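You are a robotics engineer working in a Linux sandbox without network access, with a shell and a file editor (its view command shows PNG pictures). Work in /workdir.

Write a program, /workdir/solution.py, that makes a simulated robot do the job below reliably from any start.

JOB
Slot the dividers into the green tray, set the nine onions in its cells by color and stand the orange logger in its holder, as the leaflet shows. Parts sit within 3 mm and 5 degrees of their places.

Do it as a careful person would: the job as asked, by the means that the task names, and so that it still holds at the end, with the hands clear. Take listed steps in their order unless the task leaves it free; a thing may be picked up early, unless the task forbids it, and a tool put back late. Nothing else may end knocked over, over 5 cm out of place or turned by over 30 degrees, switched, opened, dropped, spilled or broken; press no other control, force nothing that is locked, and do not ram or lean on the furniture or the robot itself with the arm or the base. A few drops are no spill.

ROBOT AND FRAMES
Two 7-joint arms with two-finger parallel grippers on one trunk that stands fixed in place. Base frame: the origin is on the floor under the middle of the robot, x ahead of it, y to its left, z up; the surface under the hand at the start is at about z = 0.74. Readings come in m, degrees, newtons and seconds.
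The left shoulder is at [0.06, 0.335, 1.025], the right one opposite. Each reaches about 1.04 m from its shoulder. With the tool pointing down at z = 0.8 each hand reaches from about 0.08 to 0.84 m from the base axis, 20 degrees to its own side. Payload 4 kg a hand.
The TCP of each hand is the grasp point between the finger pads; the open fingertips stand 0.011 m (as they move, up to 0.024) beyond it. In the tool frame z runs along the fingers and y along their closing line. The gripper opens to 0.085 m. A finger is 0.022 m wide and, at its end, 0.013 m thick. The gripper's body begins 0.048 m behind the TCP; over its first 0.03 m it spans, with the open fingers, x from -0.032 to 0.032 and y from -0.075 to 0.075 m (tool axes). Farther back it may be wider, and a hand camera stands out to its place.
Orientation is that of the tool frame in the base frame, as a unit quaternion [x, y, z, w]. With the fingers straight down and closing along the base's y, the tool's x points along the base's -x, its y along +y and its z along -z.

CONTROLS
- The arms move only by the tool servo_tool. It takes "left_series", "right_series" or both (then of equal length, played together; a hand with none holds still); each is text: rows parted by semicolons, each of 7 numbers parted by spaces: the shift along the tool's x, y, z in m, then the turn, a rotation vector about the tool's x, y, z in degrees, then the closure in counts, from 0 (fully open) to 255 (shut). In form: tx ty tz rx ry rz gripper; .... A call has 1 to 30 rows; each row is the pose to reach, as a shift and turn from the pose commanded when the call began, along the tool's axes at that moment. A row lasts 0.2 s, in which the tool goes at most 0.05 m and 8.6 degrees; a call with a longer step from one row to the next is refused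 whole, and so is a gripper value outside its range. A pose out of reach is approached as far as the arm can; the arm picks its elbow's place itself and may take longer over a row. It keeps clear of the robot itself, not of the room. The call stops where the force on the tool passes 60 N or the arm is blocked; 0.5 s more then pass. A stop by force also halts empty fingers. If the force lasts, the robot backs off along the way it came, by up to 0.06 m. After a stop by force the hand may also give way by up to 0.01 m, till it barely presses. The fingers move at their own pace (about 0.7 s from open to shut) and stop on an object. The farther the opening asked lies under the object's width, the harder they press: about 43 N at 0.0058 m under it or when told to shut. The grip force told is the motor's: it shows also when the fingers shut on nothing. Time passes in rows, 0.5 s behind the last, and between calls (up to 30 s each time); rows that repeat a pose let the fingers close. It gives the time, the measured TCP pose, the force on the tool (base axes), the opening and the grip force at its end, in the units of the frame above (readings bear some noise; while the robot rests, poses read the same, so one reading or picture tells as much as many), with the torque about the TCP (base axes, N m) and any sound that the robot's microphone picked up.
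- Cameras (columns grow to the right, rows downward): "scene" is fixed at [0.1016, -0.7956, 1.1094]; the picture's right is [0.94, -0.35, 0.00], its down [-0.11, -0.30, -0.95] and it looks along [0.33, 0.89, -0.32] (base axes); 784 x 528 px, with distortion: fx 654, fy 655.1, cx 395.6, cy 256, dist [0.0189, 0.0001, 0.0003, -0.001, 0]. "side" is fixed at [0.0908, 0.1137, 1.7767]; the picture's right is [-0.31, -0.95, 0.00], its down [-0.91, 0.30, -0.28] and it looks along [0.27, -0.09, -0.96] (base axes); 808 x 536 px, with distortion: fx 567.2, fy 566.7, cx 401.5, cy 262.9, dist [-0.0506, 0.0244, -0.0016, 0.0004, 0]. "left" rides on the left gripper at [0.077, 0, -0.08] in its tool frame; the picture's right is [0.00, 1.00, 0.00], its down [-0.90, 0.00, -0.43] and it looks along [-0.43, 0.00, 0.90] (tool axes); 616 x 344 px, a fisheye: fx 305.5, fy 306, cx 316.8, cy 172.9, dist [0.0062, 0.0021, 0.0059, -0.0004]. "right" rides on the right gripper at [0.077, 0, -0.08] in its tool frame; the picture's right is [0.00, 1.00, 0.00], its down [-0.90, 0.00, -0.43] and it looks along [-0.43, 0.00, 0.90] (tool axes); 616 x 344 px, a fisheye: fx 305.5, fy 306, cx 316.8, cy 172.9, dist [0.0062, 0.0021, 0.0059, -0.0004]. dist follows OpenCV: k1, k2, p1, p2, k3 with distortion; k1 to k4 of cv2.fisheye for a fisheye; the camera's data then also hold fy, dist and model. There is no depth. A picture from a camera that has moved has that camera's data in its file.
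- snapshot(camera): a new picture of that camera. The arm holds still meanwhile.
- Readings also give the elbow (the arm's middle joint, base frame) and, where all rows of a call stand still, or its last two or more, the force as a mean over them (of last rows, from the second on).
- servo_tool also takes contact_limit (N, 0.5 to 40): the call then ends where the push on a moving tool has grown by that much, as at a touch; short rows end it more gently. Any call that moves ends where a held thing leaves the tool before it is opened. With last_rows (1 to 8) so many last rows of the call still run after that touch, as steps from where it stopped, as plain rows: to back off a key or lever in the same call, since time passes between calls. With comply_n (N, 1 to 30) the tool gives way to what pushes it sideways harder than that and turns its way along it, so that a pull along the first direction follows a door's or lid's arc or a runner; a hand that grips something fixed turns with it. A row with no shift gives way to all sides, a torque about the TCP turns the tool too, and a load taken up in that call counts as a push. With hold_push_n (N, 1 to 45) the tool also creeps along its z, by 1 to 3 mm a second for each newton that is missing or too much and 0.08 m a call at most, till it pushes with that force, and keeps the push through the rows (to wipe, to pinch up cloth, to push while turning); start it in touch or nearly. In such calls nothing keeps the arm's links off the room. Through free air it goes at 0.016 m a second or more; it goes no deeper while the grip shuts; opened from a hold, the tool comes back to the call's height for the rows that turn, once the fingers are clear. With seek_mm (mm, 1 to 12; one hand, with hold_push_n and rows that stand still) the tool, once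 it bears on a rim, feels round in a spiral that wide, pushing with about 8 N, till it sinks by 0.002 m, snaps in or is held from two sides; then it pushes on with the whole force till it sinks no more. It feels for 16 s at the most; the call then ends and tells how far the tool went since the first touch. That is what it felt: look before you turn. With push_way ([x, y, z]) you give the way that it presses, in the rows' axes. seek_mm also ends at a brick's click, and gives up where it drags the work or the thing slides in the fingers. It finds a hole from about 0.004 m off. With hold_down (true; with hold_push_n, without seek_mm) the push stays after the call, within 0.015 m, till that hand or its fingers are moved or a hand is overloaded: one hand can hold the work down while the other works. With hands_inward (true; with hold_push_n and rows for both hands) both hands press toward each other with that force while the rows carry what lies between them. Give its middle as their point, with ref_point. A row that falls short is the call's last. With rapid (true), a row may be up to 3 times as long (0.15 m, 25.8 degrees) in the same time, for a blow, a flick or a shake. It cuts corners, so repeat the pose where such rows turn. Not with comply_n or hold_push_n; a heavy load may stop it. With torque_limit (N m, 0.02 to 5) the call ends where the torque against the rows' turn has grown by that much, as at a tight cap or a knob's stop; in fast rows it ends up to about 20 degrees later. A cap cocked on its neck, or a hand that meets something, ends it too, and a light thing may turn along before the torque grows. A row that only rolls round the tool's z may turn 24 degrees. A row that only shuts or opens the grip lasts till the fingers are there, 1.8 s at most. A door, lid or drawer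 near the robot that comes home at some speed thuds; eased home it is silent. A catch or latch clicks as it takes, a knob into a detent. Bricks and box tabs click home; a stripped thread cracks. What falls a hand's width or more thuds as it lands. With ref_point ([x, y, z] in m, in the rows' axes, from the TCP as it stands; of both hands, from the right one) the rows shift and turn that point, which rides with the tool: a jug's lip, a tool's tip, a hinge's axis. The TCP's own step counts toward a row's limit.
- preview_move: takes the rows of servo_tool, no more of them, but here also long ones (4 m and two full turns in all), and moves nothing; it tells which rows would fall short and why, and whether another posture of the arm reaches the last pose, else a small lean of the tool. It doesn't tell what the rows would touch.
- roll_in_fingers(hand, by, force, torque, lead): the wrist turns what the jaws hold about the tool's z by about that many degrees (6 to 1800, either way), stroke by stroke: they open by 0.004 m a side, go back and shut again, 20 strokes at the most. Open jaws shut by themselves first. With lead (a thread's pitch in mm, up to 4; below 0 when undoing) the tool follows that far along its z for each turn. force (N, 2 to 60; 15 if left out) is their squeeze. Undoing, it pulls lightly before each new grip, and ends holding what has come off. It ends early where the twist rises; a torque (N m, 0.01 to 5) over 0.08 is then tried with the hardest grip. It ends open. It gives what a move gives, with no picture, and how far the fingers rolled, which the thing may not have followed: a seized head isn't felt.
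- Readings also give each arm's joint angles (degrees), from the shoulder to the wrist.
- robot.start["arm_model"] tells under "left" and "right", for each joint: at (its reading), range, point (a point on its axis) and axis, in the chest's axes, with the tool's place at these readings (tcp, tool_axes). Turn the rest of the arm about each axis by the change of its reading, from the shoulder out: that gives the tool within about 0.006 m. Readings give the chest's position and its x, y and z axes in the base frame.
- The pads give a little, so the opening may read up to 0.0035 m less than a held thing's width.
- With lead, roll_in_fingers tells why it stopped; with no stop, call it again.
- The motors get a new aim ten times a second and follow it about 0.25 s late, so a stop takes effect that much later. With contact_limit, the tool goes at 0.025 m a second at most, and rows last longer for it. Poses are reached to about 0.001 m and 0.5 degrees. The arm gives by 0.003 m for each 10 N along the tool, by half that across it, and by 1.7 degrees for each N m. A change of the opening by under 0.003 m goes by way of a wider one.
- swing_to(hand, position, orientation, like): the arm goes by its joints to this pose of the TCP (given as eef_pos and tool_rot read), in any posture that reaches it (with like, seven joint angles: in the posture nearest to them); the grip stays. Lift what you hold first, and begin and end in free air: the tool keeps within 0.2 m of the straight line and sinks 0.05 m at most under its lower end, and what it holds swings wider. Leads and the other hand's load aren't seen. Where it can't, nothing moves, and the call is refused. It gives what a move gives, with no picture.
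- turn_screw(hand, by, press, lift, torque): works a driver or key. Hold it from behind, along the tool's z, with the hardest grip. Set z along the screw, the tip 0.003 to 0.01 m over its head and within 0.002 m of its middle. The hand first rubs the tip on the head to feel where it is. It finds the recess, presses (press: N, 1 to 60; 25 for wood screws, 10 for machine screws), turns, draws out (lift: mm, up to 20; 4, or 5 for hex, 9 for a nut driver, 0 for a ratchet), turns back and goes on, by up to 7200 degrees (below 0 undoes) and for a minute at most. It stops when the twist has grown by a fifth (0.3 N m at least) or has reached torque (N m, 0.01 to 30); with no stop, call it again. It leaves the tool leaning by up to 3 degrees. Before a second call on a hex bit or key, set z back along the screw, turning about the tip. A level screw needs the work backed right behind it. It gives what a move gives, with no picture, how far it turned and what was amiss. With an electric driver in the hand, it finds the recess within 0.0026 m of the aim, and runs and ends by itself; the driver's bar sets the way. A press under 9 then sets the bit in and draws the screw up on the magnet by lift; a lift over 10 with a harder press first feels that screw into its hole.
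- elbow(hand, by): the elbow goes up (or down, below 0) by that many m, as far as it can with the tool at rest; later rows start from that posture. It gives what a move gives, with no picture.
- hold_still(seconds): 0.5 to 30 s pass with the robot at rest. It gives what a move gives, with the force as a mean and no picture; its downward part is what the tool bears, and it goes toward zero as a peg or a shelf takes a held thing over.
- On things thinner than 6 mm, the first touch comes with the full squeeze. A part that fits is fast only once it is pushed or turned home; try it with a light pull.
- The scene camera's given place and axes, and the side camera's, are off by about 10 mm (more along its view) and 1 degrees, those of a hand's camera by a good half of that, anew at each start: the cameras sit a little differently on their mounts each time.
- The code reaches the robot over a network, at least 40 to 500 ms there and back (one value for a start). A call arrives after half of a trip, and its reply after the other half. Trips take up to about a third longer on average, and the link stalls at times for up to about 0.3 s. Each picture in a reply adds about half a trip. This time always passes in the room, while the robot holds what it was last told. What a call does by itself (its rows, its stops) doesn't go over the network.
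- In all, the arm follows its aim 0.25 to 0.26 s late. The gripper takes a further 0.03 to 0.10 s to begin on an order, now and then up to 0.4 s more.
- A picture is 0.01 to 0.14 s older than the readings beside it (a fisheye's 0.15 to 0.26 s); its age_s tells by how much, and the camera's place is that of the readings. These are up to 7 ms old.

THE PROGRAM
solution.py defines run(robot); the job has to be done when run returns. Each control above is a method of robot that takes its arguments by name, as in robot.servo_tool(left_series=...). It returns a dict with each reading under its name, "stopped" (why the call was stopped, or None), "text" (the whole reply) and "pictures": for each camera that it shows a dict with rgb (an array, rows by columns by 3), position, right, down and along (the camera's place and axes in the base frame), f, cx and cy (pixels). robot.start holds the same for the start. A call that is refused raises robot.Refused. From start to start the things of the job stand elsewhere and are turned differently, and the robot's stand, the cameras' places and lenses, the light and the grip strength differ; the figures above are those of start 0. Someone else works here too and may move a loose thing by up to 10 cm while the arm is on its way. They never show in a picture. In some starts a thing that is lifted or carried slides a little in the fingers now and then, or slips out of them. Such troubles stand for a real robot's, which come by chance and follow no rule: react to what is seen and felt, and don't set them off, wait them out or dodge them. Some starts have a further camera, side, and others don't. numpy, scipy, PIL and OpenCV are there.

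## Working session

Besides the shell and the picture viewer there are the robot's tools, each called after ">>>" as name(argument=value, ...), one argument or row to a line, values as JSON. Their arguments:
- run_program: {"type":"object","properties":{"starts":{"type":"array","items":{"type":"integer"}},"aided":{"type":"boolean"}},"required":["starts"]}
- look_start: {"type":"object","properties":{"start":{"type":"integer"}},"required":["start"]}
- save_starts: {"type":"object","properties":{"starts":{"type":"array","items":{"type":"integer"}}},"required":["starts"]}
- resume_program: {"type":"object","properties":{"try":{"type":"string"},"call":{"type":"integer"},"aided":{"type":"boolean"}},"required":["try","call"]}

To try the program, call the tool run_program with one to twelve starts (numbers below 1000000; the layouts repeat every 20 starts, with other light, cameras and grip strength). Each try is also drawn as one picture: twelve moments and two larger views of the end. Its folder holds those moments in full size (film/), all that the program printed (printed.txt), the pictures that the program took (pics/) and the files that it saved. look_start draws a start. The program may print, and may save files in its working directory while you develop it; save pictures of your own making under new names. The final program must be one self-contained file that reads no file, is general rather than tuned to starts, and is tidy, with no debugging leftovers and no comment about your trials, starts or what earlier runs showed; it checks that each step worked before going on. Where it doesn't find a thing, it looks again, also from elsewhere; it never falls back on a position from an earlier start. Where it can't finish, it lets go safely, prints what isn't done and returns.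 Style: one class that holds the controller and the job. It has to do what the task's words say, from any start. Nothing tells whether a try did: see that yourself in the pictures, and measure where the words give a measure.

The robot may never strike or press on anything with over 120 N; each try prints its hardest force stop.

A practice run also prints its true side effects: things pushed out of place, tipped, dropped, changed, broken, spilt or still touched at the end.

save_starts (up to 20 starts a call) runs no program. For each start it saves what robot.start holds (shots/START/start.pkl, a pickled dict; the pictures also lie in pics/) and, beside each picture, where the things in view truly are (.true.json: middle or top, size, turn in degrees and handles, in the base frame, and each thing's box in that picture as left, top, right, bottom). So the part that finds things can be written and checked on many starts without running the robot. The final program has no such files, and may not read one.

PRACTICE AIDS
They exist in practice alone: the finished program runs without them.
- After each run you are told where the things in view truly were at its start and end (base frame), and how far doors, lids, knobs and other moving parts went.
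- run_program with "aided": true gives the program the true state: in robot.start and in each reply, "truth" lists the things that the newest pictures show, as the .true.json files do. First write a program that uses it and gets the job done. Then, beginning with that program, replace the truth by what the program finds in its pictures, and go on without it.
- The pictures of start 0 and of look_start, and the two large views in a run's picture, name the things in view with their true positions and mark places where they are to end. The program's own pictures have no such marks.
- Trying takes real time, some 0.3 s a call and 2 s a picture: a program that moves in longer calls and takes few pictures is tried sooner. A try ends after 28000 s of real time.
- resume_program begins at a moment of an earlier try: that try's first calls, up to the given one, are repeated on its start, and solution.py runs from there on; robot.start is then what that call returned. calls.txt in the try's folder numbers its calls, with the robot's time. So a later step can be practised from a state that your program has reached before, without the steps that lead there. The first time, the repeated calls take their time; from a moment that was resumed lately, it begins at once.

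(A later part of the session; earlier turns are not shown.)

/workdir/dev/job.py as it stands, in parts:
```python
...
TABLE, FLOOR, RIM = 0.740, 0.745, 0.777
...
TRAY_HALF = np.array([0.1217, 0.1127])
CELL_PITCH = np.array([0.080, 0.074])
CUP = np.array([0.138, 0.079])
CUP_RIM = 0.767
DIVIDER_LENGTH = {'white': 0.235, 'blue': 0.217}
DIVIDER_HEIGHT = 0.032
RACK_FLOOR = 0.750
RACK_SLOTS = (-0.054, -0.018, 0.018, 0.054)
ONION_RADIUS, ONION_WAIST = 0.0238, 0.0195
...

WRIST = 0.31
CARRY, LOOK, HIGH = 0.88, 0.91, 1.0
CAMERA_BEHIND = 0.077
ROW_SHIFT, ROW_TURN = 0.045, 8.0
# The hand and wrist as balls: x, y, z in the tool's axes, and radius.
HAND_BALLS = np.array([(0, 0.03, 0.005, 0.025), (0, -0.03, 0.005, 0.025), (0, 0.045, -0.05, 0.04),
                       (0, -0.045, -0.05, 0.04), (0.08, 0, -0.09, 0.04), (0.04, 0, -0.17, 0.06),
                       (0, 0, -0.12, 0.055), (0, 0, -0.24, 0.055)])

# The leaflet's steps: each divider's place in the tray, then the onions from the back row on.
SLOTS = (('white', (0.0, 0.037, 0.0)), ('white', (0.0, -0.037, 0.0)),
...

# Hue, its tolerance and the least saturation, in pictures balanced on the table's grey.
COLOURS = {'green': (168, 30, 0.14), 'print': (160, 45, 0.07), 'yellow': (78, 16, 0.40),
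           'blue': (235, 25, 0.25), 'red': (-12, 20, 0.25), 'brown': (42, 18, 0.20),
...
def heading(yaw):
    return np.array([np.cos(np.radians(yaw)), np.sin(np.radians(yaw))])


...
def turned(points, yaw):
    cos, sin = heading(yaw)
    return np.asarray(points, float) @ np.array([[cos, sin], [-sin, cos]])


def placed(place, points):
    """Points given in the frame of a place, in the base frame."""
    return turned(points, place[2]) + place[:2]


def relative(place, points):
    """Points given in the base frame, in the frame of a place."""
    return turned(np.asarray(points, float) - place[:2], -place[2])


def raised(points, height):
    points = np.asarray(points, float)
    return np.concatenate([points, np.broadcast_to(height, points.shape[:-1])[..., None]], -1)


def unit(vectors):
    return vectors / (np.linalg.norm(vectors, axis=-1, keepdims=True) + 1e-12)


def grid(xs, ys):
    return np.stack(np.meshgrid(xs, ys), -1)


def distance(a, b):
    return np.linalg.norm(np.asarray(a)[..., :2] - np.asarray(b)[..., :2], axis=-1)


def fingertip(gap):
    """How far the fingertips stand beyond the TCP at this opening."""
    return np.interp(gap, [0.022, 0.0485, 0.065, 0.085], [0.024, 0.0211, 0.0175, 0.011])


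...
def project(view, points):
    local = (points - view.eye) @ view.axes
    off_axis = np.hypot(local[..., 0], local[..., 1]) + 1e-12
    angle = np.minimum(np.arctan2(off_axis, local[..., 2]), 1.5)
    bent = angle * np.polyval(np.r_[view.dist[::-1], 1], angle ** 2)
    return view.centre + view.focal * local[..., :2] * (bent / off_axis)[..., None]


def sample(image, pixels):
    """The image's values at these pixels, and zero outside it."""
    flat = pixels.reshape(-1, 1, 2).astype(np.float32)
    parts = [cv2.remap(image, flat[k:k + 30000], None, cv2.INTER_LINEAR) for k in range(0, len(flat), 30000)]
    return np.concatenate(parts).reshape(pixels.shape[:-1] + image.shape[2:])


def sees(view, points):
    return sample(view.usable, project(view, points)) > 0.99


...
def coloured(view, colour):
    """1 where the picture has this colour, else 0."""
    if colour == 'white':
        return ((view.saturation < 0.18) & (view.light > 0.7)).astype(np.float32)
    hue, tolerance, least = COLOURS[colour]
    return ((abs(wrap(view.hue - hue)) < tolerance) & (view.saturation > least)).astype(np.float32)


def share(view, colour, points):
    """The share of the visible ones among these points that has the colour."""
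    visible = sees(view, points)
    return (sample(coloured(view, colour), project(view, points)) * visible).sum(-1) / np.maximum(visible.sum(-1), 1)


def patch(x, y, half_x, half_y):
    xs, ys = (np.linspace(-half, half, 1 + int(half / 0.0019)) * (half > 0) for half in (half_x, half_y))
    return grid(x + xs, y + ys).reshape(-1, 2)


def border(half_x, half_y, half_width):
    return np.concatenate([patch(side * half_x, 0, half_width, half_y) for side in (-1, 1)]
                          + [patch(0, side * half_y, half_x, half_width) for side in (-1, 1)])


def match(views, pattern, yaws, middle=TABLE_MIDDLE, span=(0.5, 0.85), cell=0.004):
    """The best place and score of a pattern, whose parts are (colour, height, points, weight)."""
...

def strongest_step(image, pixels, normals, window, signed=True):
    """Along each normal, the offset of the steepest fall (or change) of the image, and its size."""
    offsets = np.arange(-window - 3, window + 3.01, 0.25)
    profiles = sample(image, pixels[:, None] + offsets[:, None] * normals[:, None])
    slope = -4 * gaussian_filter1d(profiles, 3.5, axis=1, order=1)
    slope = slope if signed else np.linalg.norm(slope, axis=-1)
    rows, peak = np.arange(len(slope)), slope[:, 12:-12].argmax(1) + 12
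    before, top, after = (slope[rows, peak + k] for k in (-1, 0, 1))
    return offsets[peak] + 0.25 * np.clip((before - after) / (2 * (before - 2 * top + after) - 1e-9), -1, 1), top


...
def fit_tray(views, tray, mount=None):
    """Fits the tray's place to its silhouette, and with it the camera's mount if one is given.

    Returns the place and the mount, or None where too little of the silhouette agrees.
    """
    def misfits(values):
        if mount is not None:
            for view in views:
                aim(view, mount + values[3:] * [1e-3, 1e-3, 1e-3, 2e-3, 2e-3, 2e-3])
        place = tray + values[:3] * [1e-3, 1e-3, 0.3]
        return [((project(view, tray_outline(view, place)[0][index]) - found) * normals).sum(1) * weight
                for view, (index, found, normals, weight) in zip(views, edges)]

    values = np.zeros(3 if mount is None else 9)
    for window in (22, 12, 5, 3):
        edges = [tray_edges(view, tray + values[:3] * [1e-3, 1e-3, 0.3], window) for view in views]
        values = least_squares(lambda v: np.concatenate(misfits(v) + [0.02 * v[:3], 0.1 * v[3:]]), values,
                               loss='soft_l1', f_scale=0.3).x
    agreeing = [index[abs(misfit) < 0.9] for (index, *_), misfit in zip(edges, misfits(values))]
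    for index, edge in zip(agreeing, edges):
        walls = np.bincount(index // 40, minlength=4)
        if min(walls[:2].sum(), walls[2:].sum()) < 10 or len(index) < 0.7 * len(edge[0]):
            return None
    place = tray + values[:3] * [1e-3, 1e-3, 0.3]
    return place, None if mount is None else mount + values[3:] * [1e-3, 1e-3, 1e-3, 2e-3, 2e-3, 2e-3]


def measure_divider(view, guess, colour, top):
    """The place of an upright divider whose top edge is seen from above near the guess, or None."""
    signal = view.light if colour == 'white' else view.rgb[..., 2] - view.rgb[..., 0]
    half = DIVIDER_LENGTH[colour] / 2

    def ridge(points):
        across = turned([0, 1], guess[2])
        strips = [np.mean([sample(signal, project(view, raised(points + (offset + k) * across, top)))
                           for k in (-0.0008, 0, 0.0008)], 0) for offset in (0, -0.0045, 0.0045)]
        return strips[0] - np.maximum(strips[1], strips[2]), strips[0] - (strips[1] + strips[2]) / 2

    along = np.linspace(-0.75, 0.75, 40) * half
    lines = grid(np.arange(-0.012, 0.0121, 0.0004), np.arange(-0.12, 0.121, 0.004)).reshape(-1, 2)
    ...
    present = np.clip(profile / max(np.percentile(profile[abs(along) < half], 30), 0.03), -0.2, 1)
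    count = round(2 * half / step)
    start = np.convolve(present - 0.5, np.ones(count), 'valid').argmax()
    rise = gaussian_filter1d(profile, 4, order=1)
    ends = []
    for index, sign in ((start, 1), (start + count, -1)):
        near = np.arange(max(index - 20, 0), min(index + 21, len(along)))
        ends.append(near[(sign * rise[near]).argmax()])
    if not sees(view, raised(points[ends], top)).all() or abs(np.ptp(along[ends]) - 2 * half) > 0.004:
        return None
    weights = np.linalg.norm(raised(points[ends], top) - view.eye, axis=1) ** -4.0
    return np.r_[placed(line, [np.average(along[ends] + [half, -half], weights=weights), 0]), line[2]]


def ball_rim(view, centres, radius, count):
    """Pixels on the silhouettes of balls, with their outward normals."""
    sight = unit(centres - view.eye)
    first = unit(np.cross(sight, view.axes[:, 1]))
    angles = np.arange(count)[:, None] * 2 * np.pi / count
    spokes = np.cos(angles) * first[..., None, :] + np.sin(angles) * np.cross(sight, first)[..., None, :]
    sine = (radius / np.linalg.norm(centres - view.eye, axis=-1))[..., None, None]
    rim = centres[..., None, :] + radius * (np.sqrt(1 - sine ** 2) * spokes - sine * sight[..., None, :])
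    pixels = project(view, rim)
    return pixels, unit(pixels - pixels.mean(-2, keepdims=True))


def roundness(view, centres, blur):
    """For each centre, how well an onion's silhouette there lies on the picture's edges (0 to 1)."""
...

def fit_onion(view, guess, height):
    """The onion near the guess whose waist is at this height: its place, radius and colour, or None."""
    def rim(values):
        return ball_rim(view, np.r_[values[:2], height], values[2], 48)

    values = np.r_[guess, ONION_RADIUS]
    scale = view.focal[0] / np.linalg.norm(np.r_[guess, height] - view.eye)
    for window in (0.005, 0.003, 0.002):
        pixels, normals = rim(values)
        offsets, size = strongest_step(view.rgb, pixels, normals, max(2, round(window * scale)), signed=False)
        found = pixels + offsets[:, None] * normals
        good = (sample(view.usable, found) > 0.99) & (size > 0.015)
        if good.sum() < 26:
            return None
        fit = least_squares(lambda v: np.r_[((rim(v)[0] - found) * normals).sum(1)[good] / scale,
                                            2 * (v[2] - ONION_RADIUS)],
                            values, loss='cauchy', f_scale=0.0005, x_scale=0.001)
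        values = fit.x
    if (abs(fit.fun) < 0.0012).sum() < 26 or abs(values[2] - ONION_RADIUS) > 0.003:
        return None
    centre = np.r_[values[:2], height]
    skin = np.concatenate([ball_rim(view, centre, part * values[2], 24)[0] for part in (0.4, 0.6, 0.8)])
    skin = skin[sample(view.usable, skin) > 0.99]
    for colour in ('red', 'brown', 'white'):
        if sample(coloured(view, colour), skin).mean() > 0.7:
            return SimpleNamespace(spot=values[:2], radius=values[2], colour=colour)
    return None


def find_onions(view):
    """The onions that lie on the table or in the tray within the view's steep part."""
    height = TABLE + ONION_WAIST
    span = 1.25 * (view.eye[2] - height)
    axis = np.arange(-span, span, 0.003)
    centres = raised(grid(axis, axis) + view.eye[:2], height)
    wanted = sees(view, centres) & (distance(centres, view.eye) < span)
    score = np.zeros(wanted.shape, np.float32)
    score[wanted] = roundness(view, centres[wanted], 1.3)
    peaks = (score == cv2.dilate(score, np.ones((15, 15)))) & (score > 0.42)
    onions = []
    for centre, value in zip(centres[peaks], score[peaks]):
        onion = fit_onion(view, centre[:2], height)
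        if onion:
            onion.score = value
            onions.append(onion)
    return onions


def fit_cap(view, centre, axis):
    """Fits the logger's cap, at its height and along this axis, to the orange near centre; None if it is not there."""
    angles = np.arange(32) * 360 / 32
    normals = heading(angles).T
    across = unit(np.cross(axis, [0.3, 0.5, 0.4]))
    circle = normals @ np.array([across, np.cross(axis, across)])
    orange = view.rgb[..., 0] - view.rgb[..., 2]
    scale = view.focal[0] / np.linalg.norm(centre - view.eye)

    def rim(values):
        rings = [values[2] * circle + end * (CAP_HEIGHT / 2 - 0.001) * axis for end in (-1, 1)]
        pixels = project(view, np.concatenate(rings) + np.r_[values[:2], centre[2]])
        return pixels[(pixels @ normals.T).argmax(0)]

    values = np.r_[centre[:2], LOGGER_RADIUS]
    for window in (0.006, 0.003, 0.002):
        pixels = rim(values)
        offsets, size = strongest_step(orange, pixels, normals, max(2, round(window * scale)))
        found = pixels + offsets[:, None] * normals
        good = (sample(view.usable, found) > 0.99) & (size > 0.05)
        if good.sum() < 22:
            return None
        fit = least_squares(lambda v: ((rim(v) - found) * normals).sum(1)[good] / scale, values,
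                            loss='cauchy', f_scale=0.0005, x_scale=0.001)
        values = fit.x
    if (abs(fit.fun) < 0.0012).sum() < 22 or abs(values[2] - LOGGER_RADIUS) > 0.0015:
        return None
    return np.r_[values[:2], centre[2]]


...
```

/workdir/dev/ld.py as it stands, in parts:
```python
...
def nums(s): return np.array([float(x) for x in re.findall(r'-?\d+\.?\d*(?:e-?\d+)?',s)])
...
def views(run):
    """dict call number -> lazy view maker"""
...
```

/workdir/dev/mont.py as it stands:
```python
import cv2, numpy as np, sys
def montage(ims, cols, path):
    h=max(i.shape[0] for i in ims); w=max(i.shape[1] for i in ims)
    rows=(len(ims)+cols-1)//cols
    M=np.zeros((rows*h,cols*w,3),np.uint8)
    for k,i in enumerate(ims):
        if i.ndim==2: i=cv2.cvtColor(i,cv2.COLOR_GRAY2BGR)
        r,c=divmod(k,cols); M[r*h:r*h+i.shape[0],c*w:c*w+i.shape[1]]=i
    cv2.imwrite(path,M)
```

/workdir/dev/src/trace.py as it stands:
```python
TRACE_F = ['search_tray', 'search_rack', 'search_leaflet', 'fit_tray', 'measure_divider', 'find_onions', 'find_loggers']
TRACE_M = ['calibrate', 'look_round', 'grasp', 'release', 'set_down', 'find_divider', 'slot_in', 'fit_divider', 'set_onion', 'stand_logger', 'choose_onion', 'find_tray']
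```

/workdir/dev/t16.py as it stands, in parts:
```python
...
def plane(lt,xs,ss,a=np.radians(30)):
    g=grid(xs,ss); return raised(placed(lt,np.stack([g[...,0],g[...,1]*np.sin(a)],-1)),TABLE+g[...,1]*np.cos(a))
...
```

View /workdir/view/a.png

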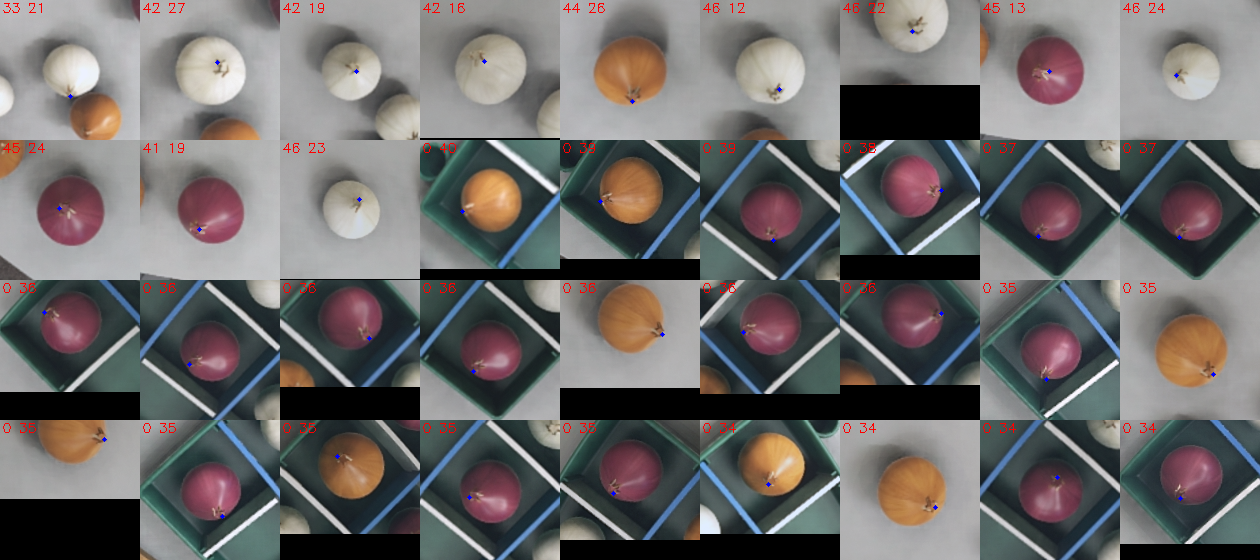

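```bash
cd /workdir/dev; cp -r src src_v1; python3 - <<'EOF'
s=open('src/a_head.py').read()
def rep(a,b):
    global s
    assert s.count(a)==1,(s.count(a),a); s=s.replace(a,b)
rep("CUP_RIM = 0.767\n","")
rep("RACK_FLOOR = 0.750\n","RACK_FLOOR, RACK_TOP = 0.750, 0.766\n")
rep("ONION_RADIUS, ONION_WAIST = 0.0238, 0.0195\n","ONION_RADIUS, ONION_WAIST, ONION_HEIGHT = 0.0238, 0.0195, 0.050\n")
rep("WRIST = 0.31\n","TOLERANCE = 0.0027\nTRIES = 10\nUP = np.array([0.0, 0.0, 1.0])\n\nWRIST = 0.31\n")
rep("ROW_SHIFT, ROW_TURN = 0.045, 8.0\n","""ROW_SHIFT, ROW_TURN = 0.045, 8.0
YAWS, PITCHES = np.arange(0, 360, 10), (0, -10, 10, -20, 18)
# The yaws in the tray's frame that put the fingers in the corners of a cell.
DIAGONALS = np.array([49, 131, 229, 311])
""")
rep("""                       (0, 0, -0.12, 0.055), (0, 0, -0.24, 0.055)])
""","""                       (0, 0, -0.12, 0.055), (0, 0, -0.21, 0.055), (0, 0, -0.30, 0.06)])
# The corners of the gripper's body, the camera and the wrist that come nearest to the table.
HAND_CORNERS = np.array([(x, y, -0.048) for x in (-0.032, 0.032) for y in (-0.075, -0.025, 0.025, 0.075)]
                        + [(0.105, y, -0.06) for y in (-0.025, 0.025)]
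                        + [(-0.05, y, z) for y in (-0.03, 0.03) for z in (-0.09, -0.13, -0.17, -0.21)])
""")
i=s.index("# The leaflet's steps"); j=s.index("# Hue, its")
s=s[:i]+'''# The leaflet's steps, with places in the tray: the dividers, the onions from the back row on, the logger.
SLOTS = [('white', (0.0, 0.037, 0.0)), ('white', (0.0, -0.037, 0.0)),
         ('blue', (0.040, 0.0, 90.0)), ('blue', (-0.040, 0.0, 90.0))]
ROWS = (('brown', 'white', 'red'), ('white', 'red', 'brown'), ('red', 'brown', 'white'))
SEATS = [(colour + ' onion', tuple(CELL_PITCH * (1 - column, 1 - row)))
         for row, colours in enumerate(ROWS) for column, colour in enumerate(colours)] + [('logger', tuple(CUP))]

'''+s[j:]
rep('''def fingertip(gap):''','''def thing_at(name, spot, level, radius=None, lying=None):
    """An onion or the logger, with the point to grip it by; lying is the way a fallen logger's cap points."""
    if name == 'logger':
        usual, waist, height, beyond = LOGGER_RADIUS, LOGGER_HEIGHT - CAP_HEIGHT / 2, LOGGER_HEIGHT, 0.019
    else:
        usual, waist, height, beyond = ONION_RADIUS, ONION_WAIST, ONION_HEIGHT, 0.014
    radius = radius or usual
    axis = UP if lying is None else raised(heading(lying), 0)
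    grip = np.r_[spot, level + (waist if lying is None else radius)]
    return SimpleNamespace(name=name, spot=grip[:2], level=level, radius=radius, lying=lying, grip=grip,
                           foot=grip - waist * axis, beyond=beyond, top=level + height,
                           reach=radius if lying is None else waist)


def fingertip(gap):''')
open('src/a_head.py','w').write(s)

s=open('src/b_vision.py').read()
rep('''def sample(image, pixels):''','''def sight_lines(view, pixels):
    flat = (np.asarray(pixels, float) - view.centre) / view.focal
    angle = bent = np.linalg.norm(flat, axis=-1, keepdims=True)
    for _ in range(4):
        angle = bent / np.polyval(np.r_[view.dist[::-1], 1], angle ** 2)
    return np.concatenate([unit(flat) * np.sin(angle), np.cos(angle)], -1) @ view.axes.T


def to_plane(view, pixels, height):
    """Where the lines of sight through these pixels meet a level plane."""
    lines = sight_lines(view, pixels)
    return view.eye + lines * (height - view.eye[2]) / np.minimum(lines[..., 2:], -0.05)


def sample(image, pixels):''')
rep('''    hue, tolerance, least = COLOURS[colour]
''','''    if colour == 'ribbed':
        red = view.rgb[..., 0]
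        return np.clip(4 * (1 - red / (cv2.morphologyEx(red, cv2.MORPH_CLOSE, np.ones((13, 13))) + 0.01)), 0, 1)
    hue, tolerance, least = COLOURS[colour]
''')
rep('''def strongest_step(''','''def hide_leaflet(view, leaflet):
    """Masks the leaflet out of the view, so that its print is not taken for things."""
    lines = sight_lines(view, grid(np.arange(view.rgb.shape[1]), np.arange(view.rgb.shape[0])))
    normal = np.r_[turned([0, np.cos(LEAFLET_LEAN)], leaflet[2]), -np.sin(LEAFLET_LEAN)]
    lengths = (np.r_[leaflet[:2], TABLE] - view.eye) @ normal / (lines @ normal + 1e-9)
    hits = view.eye + lengths[..., None] * lines
    view.usable[(lengths > 0) & (abs(relative(leaflet, hits[..., :2])[..., 0]) < LEAFLET_HALF_WIDTH)
                & (hits[..., 2] > TABLE) & (hits[..., 2] < LEAFLET_TOP)] = 0


def strongest_step(''')
rep('''    for index, edge in zip(agreeing, edges):
        walls = np.bincount(index // 40, minlength=4)
        if min(walls[:2].sum(), walls[2:].sum()) < 10 or len(index) < 0.7 * len(edge[0]):
            return None
    place = tray + values[:3] * [1e-3, 1e-3, 0.3]
''','''    place = tray + values[:3] * [1e-3, 1e-3, 0.3]
    outside = raised(placed(place, border(*(TRAY_HALF + 0.015), 0.004)), RIM)
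    for view, index, edge in zip(views, agreeing, edges):
        walls = np.bincount(index // 40, minlength=4)
        if (min(walls[:2].sum(), walls[2:].sum()) < 10 or len(index) < 0.7 * len(edge[0])
                or share(view, 'green', outside) > 0.15):
            return None
''')
rep('''def measure_divider(view, guess, colour, top):
    """The place of an upright divider whose top edge is seen from above near the guess, or None."""
    signal = view.light if colour == 'white' else view.rgb[..., 2] - view.rgb[..., 0]
    half = DIVIDER_LENGTH[colour] / 2
''','''def divider_signal(view, colour):
    return view.light if colour == 'white' else view.rgb[..., 2] - view.rgb[..., 0]


def measure_divider(view, guess, colour, slack):
    """The place of a divider in the rack near the guess, if its top edge looks as long as it should, or None."""
    signal, half, top = divider_signal(view, colour), DIVIDER_LENGTH[colour] / 2, RACK_FLOOR + DIVIDER_HEIGHT
''')
rep("- 2 * half) > 0.004:","- 2 * half) > slack:")
rep('''def ball_rim(''','''def divider_miss(view, slot, colour):
    """How far a divider's ends are off the height of the rim, seen from aside; infinite if it is not in the slot."""
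    far_edge = -0.002 * np.sign(relative(slot, view.eye[:2])[1])
    signal, lifts, misses = divider_signal(view, colour), np.arange(-0.02, 0.036, 0.0004), []
    for end in (-0.075, 0.075):
        edge = raised(placed(slot, patch(end, far_edge, 0.015, 0)), RIM)
        fall = -gaussian_filter1d(sample(signal, project(view, edge + lifts[:, None, None] * UP)).mean(1), 3, order=1)
        lift = lifts[fall.argmax()]
        misses.append(abs(lift) if share(view, colour, edge + (lift - 0.004) * UP) > 0.5 else np.inf)
    return max(misses)


def ball_rim(''')
rep('''def fit_onion(view, guess, height):
    """The onion near the guess whose waist is at this height: its place, radius and colour, or None."""
''','''def fit_onion(view, guess, level):
    """The onion that lies on this level near the guess, or None."""
    height = level + ONION_WAIST

''')
rep("return SimpleNamespace(spot=values[:2], radius=values[2], colour=colour)","return thing_at(colour + ' onion', values[:2], level, values[2])")
i=s.index("def find_onions"); j=s.index("def fit_cap")
s=s[:i]+'''def find_onions(view, level):
    """The onions within the view's steep part; level tells how high the ground is at a spot."""
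    height = TABLE + ONION_WAIST
    span = 1.25 * (view.eye[2] - height)
    axis = np.arange(-span, span, 0.003)
    spots = grid(axis, axis) + view.eye[:2]
    levels = level(spots)
    centres = raised(spots, levels + ONION_WAIST)
    wanted = sees(view, centres) & (distance(centres, view.eye) < np.where(levels > TABLE, 0.6, 1) * span)
    score = np.zeros(wanted.shape, np.float32)
    score[wanted] = roundness(view, centres[wanted], 1.3)
    peaks = (score == cv2.dilate(score, np.ones((15, 15)))) & (score > 0.42)
    return list(filter(None, (fit_onion(view, *peak) for peak in zip(spots[peaks], levels[peaks]))))


'''+s[j:]
i=s.index("def fit_cap")
s=s[:i]+'''def fit_cap(view, centre):
    """The spot of an upright logger's cap, fitted to the orange round this centre, or None."""
    normals = heading(np.arange(32) * 360 / 32).T
    orange = view.rgb[..., 0] - view.rgb[..., 2]
    scale = view.focal[0] / np.linalg.norm(centre - view.eye)

    def rim(values):
        rings = [raised(values[:2] + values[2] * normals, centre[2] + end * (CAP_HEIGHT / 2 - 0.001)) for end in (-1, 1)]
        pixels = project(view, np.concatenate(rings))
        return pixels[(pixels @ normals.T).argmax(0)]

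    values = np.r_[centre[:2], LOGGER_RADIUS]
    for window in (0.006, 0.003, 0.002):
        pixels = rim(values)
        offsets, size = strongest_step(orange, pixels, normals, max(2, round(window * scale)))
        found = pixels + offsets[:, None] * normals
        good = (sample(view.usable, found) > 0.99) & (size > 0.05)
        if good.sum() < 22:
            return None
        fit = least_squares(lambda v: ((rim(v) - found) * normals).sum(1)[good] / scale, values,
                            loss='cauchy', f_scale=0.0005, x_scale=0.001)
        values = fit.x
    if (abs(fit.fun) < 0.0012).sum() < 22 or abs(values[2] - LOGGER_RADIUS) > 0.0015:
        return None
    return values[:2]


def find_upright_logger(view, level):
    """The logger, found by the green dot amid its orange cap, or None."""
    redness = cv2.GaussianBlur(view.rgb[..., 0] - view.rgb[..., 1], (0, 0), 0.8)
    around = cv2.morphologyEx(redness, cv2.MORPH_CLOSE, cv2.getStructuringElement(cv2.MORPH_ELLIPSE, (13, 13)))
    dip = (around - redness) * view.usable
    for dot in np.argwhere((dip == cv2.dilate(dip, np.ones((9, 9)))) & (around > 0.15) & (dip > 0.4 * around)):
        ground = level(to_plane(view, dot[::-1], TABLE + LOGGER_HEIGHT)[:2])
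        top = to_plane(view, dot[::-1], ground + LOGGER_HEIGHT)
        if share(view, 'orange', top + raised(0.007 * heading(np.arange(0, 360, 30)).T, 0)) > 0.9:
            spot = fit_cap(view, top - CAP_HEIGHT / 2 * UP)
            if spot is not None and distance(spot, top) < 0.003:
                return thing_at('logger', spot, ground)
    return None


def find_fallen_logger(view):
    """The logger where it lies on its side, found by its cap, whose ribs are on the body's side, or None."""
    axis, top = TABLE + LOGGER_RADIUS, TABLE + 1.8 * LOGGER_RADIUS
    pattern = [('orange', axis, patch(0, 0, 0.012, 0.011), 1.0), ('orange', axis, border(0.017, 0.016, 0.002), -1.0),
               ('ribbed', top, patch(-0.006, 0, 0.002, 0.007), 1.0), ('ribbed', top, patch(0.005, 0, 0.004, 0.007), -1.0),
               ('white', top, patch(-0.029, 0, 0.011, 0.006), 0.5)]
    mask = cv2.morphologyEx(coloured(view, 'orange') * view.usable, cv2.MORPH_CLOSE, np.ones((5, 5)))
    _, _, stats, middles = cv2.connectedComponentsWithStats(mask.astype(np.uint8))
    for spot, pixels in zip(to_plane(view, middles[1:], axis), stats[1:, cv2.CC_STAT_AREA]):
        area = pixels * (np.linalg.norm(spot - view.eye) / view.focal[0]) ** 2
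        if 4e-4 < area < 9e-4 and distance(spot, view.eye) < 0.8 * (view.eye[2] - axis):
            place, score = match([view], pattern, np.arange(0, 360, 5), spot[:2], (0.05, 0.05), 0.001)
            if score > 1.55:
                return thing_at('logger', place[:2], TABLE, lying=place[2])
    return None
'''
open('src/b_vision.py','w').write(s)
EOF
cat src/[a-c]_*.py > job.py; cat > t21.py <<'EOF'
from ld import *
import job,sys,time
_m=job.match; last=[]
def m(*a): r=_m(*a); last.append(r[1]); return r
job.match=m
for s,c in ((12,(.68,.196)),(17,(.602,.235))):
    o,get=views('013_start%d'%s)
    for n in list(o)[-5:]:
        v=get(n); last.clear(); t0=time.time(); t=find_fallen_logger(v); print(s,n,np.round(last,2),t and (t.lying,((t.grip+t.foot*0)[:2]-.016*heading(t.lying)-c).round(4)),find_upright_logger(v,lambda s:TABLE) is not None,round(time.time()-t0,2))
job.match=_m
# seated dividers seen from aside
for d in sorted(glob.glob('/workdir/runs/00[89]_*')):
    run=d.split('/')[-1]; o,get=views(run); ns=[n for n in o if 'fit_tray([view]' in o[n][3]][:8]; out=[]
    if len(ns)<8: continue
    for k,idx in ((2,0),(3,0),(6,2),(7,2),(1,1),(5,3)):
        v=get(ns[k]); tr=nums(o[ns[k]][3].split('->')[1])[:3]; col,loc=SLOTS[idx]
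        out.append(divider_miss(v,np.r_[placed(tr,loc[:2]),tr[2]+loc[2]],col)*1e3)
    print(run[-7:],np.round(out,1), fit_tray([v],tr) is not None)
EOF
python3 t21.py
```

```text
12 234 [1.88] (np.float64(45.0), array([0.0013, 0.0018])) False 0.7
12 236 [1.94] (np.float64(50.0), array([0.0022, 0.0016])) False 0.66
12 238 [1.9] (np.float64(45.0), array([0.0017, 0.0021])) False 0.74
12 240 [1.91] (np.float64(50.0), array([0.0026, 0.0015])) False 0.66
12 242 [1.86] (np.float64(40.0), array([0.0001, 0.0027])) False 0.71
17 248 [1.89] (np.float64(125.0), array([-0.0028,  0.0031])) False 0.71
17 250 [1.92] (np.float64(120.0), array([-0.0034,  0.0019])) False 0.71
17 252 [1.8] (np.float64(125.0), array([-0.0033,  0.0029])) False 0.67
17 254 [1.9] (np.float64(120.0), array([-0.0036,  0.0025])) False 0.71
17 256 [1.85] (np.float64(125.0), array([-0.0027,  0.0021])) False 0.69
_start3 [0.4 inf 0.4 0.4 inf inf] True
_start5 [1.6 1.6 0.8 0.8 inf inf] True
_start7 [0.8 1.6 inf 0.4 inf inf] True
_start8 [1.6 1.6 0.8 0.4 inf inf] True
start10 [0.8 inf 0.8 0.4 inf inf] True
start11 [0.  0.  1.2 0.8 inf inf] True
start12 [1.2 1.2 1.6 1.6 inf inf] True
start13 [0.8 inf 0.8 0.8 inf inf] True
start14 [inf inf 0.8 0.8 inf inf] True
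start15 [0.8 1.2 1.6 2.  inf inf] True
start16 [1.6 2.  3.2 3.2 inf inf] True
start17 [0.4 inf 1.6 1.6 inf inf] True
start18 [1.6 inf 2.  1.6 inf inf] True
start19 [0.8 1.2 0.4 0.4 inf inf] True
```

```bash
cd /workdir/dev; ls; wc -l src/*; cat mk.sh; cat src/a_head.py
```

```text
base.py
col.py
fit1.py
fit2.py
fit3.py
geo.py
job.py
ld.py
lf.py
m1.py
m2.py
m3.py
m4.py
mk.sh
mont.py
onioncrops.pkl
onions.pkl
src
src_v1
t1.py
t10.py
t11.py
t12.py
t13.py
t14.py
t15.py
t16.py
t17.py
t18.py
t19.py
t2.py
t20.py
t21.py
t3.py
t4.py
t5.py
t6.py
t7.py
t8.py
t9.py
x1.py
x2.py
x3.py
x_eef_R.pkl
x_eef_chroma.pkl
x_given_R.pkl
x_given_chroma.pkl
x_mix_R.pkl
x_mix_chroma.pkl
  129 src/a_head.py
  430 src/b_vision.py
   42 src/c_geom.py
  255 src/d_robot.py
  308 src/e_job.py
   64 src/harness.py
    2 src/trace.py
 1230 total
cd /workdir/dev; cat src/[a-e]_*.py > job.py
if [ "$1" = final ]; then cp job.py ../solution.py; else cat job.py src/trace.py $1 src/harness.py > ../solution.py; fi
python3 -m py_compile ../solution.py
"""Slots the dividers into the trial tray, sets the onions in its cells and stands the logger in its cup.

Lengths are in metres and angles in degrees. A place is (x, y, yaw) on the table; a tool pose is
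(x, y, z, yaw, pitch), with the fingers straight down at pitch 0. In the tray's frame the label
is at -y and the cup at +x.
"""
import itertools
from types import SimpleNamespace

import cv2
import numpy as np
from scipy.ndimage import gaussian_filter1d
from scipy.optimize import least_squares, minimize
from scipy.spatial.transform import Rotation

HANDS = ('left', 'right')
SIDE = {'left': 1, 'right': -1}

TABLE, FLOOR, RIM = 0.740, 0.745, 0.777
TABLE_MIDDLE = np.array([0.50, 0.0])
TRAY_HALF = np.array([0.1217, 0.1127])
CELL_PITCH = np.array([0.080, 0.074])
CUP = np.array([0.138, 0.079])
DIVIDER_LENGTH = {'white': 0.235, 'blue': 0.217}
DIVIDER_HEIGHT = 0.032
RACK_FLOOR, RACK_TOP = 0.750, 0.766
RACK_SLOTS = (-0.054, -0.018, 0.018, 0.054)
ONION_RADIUS, ONION_WAIST, ONION_HEIGHT = 0.0238, 0.0195, 0.050
LOGGER_RADIUS, LOGGER_HEIGHT, CAP_HEIGHT = 0.012, 0.058, 0.026
LEAFLET_HALF_WIDTH, LEAFLET_DEPTH, LEAFLET_TOP, LEAFLET_LEAN = 0.21, 0.195, 1.01, np.radians(30)
# The trays printed on the leaflet: across it, up its slope, half their width and half their height.
LEAFLET_ICONS = ([(x, slope, 0.034, 0.024) for x in (-0.133, 0.0, 0.133) for slope in (0.135, 0.223)]
                 + [(-0.168, 0.040, 0.030, 0.024), (0.0, 0.055, 0.042, 0.029), (0.131, 0.055, 0.034, 0.031)])

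TOLERANCE = 0.0027
TRIES = 10
UP = np.array([0.0, 0.0, 1.0])

WRIST = 0.31
CARRY, LOOK, HIGH = 0.88, 0.91, 1.0
CAMERA_BEHIND = 0.077
ROW_SHIFT, ROW_TURN = 0.045, 8.0
YAWS, PITCHES = np.arange(0, 360, 10), (0, -10, 10, -20, 18)
# The yaws in the tray's frame that put the fingers in the corners of a cell.
DIAGONALS = np.array([49, 131, 229, 311])
# The hand and wrist as balls: x, y, z in the tool's axes, and radius.
HAND_BALLS = np.array([(0, 0.03, 0.005, 0.025), (0, -0.03, 0.005, 0.025), (0, 0.045, -0.05, 0.04),
                       (0, -0.045, -0.05, 0.04), (0.08, 0, -0.09, 0.04), (0.04, 0, -0.17, 0.06),
                       (0, 0, -0.12, 0.055), (0, 0, -0.21, 0.055), (0, 0, -0.30, 0.06)])
# The corners of the gripper's body, the camera and the wrist that come nearest to the table.
HAND_CORNERS = np.array([(x, y, -0.048) for x in (-0.032, 0.032) for y in (-0.075, -0.025, 0.025, 0.075)]
                        + [(0.105, y, -0.06) for y in (-0.025, 0.025)]
                        + [(-0.05, y, z) for y in (-0.03, 0.03) for z in (-0.09, -0.13, -0.17, -0.21)])

# The leaflet's steps, with places in the tray: the dividers, the onions from the back row on, the logger.
SLOTS = [('white', (0.0, 0.037, 0.0)), ('white', (0.0, -0.037, 0.0)),
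         ('blue', (0.040, 0.0, 90.0)), ('blue', (-0.040, 0.0, 90.0))]
ROWS = (('brown', 'white', 'red'), ('white', 'red', 'brown'), ('red', 'brown', 'white'))
SEATS = [(colour + ' onion', tuple(CELL_PITCH * (1 - column, 1 - row)))
         for row, colours in enumerate(ROWS) for column, colour in enumerate(colours)] + [('logger', tuple(CUP))]

# Hue, its tolerance and the least saturation, in pictures balanced on the table's grey.
COLOURS = {'green': (168, 30, 0.14), 'print': (160, 45, 0.07), 'yellow': (78, 16, 0.40),
           'blue': (235, 25, 0.25), 'red': (-12, 20, 0.25), 'brown': (42, 18, 0.20),
           'orange': (38, 22, 0.35), 'wood': (22, 25, 0.09)}


def wrap(angle, period=360.0):
    return (angle + period / 2) % period - period / 2


def heading(yaw):
    return np.array([np.cos(np.radians(yaw)), np.sin(np.radians(yaw))])


def bearing(vector):
    return np.degrees(np.arctan2(vector[1], vector[0]))


def turned(points, yaw):
    cos, sin = heading(yaw)
    return np.asarray(points, float) @ np.array([[cos, sin], [-sin, cos]])


def placed(place, points):
    """Points given in the frame of a place, in the base frame."""
    return turned(points, place[2]) + place[:2]


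def relative(place, points):
    """Points given in the base frame, in the frame of a place."""
    return turned(np.asarray(points, float) - place[:2], -place[2])


def raised(points, height):
    points = np.asarray(points, float)
    return np.concatenate([points, np.broadcast_to(height, points.shape[:-1])[..., None]], -1)


def unit(vectors):
    return vectors / (np.linalg.norm(vectors, axis=-1, keepdims=True) + 1e-12)


def grid(xs, ys):
    return np.stack(np.meshgrid(xs, ys), -1)


def distance(a, b):
    return np.linalg.norm(np.asarray(a)[..., :2] - np.asarray(b)[..., :2], axis=-1)


def thing_at(name, spot, level, radius=None, lying=None):
    """An onion or the logger, with the point to grip it by; lying is the way a fallen logger's cap points."""
    if name == 'logger':
        usual, waist, height, beyond = LOGGER_RADIUS, LOGGER_HEIGHT - CAP_HEIGHT / 2, LOGGER_HEIGHT, 0.019
    else:
        usual, waist, height, beyond = ONION_RADIUS, ONION_WAIST, ONION_HEIGHT, 0.014
    radius = radius or usual
    axis = UP if lying is None else raised(heading(lying), 0)
    grip = np.r_[spot, level + (waist if lying is None else radius)]
    return SimpleNamespace(name=name, spot=grip[:2], level=level, radius=radius, lying=lying, grip=grip,
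                           foot=grip - waist * axis, beyond=beyond, top=level + height,
                           reach=radius if lying is None else waist)


def fingertip(gap):
    """How far the fingertips stand beyond the TCP at this opening."""
    return np.interp(gap, [0.022, 0.0485, 0.065, 0.085], [0.024, 0.0211, 0.0175, 0.011])
```

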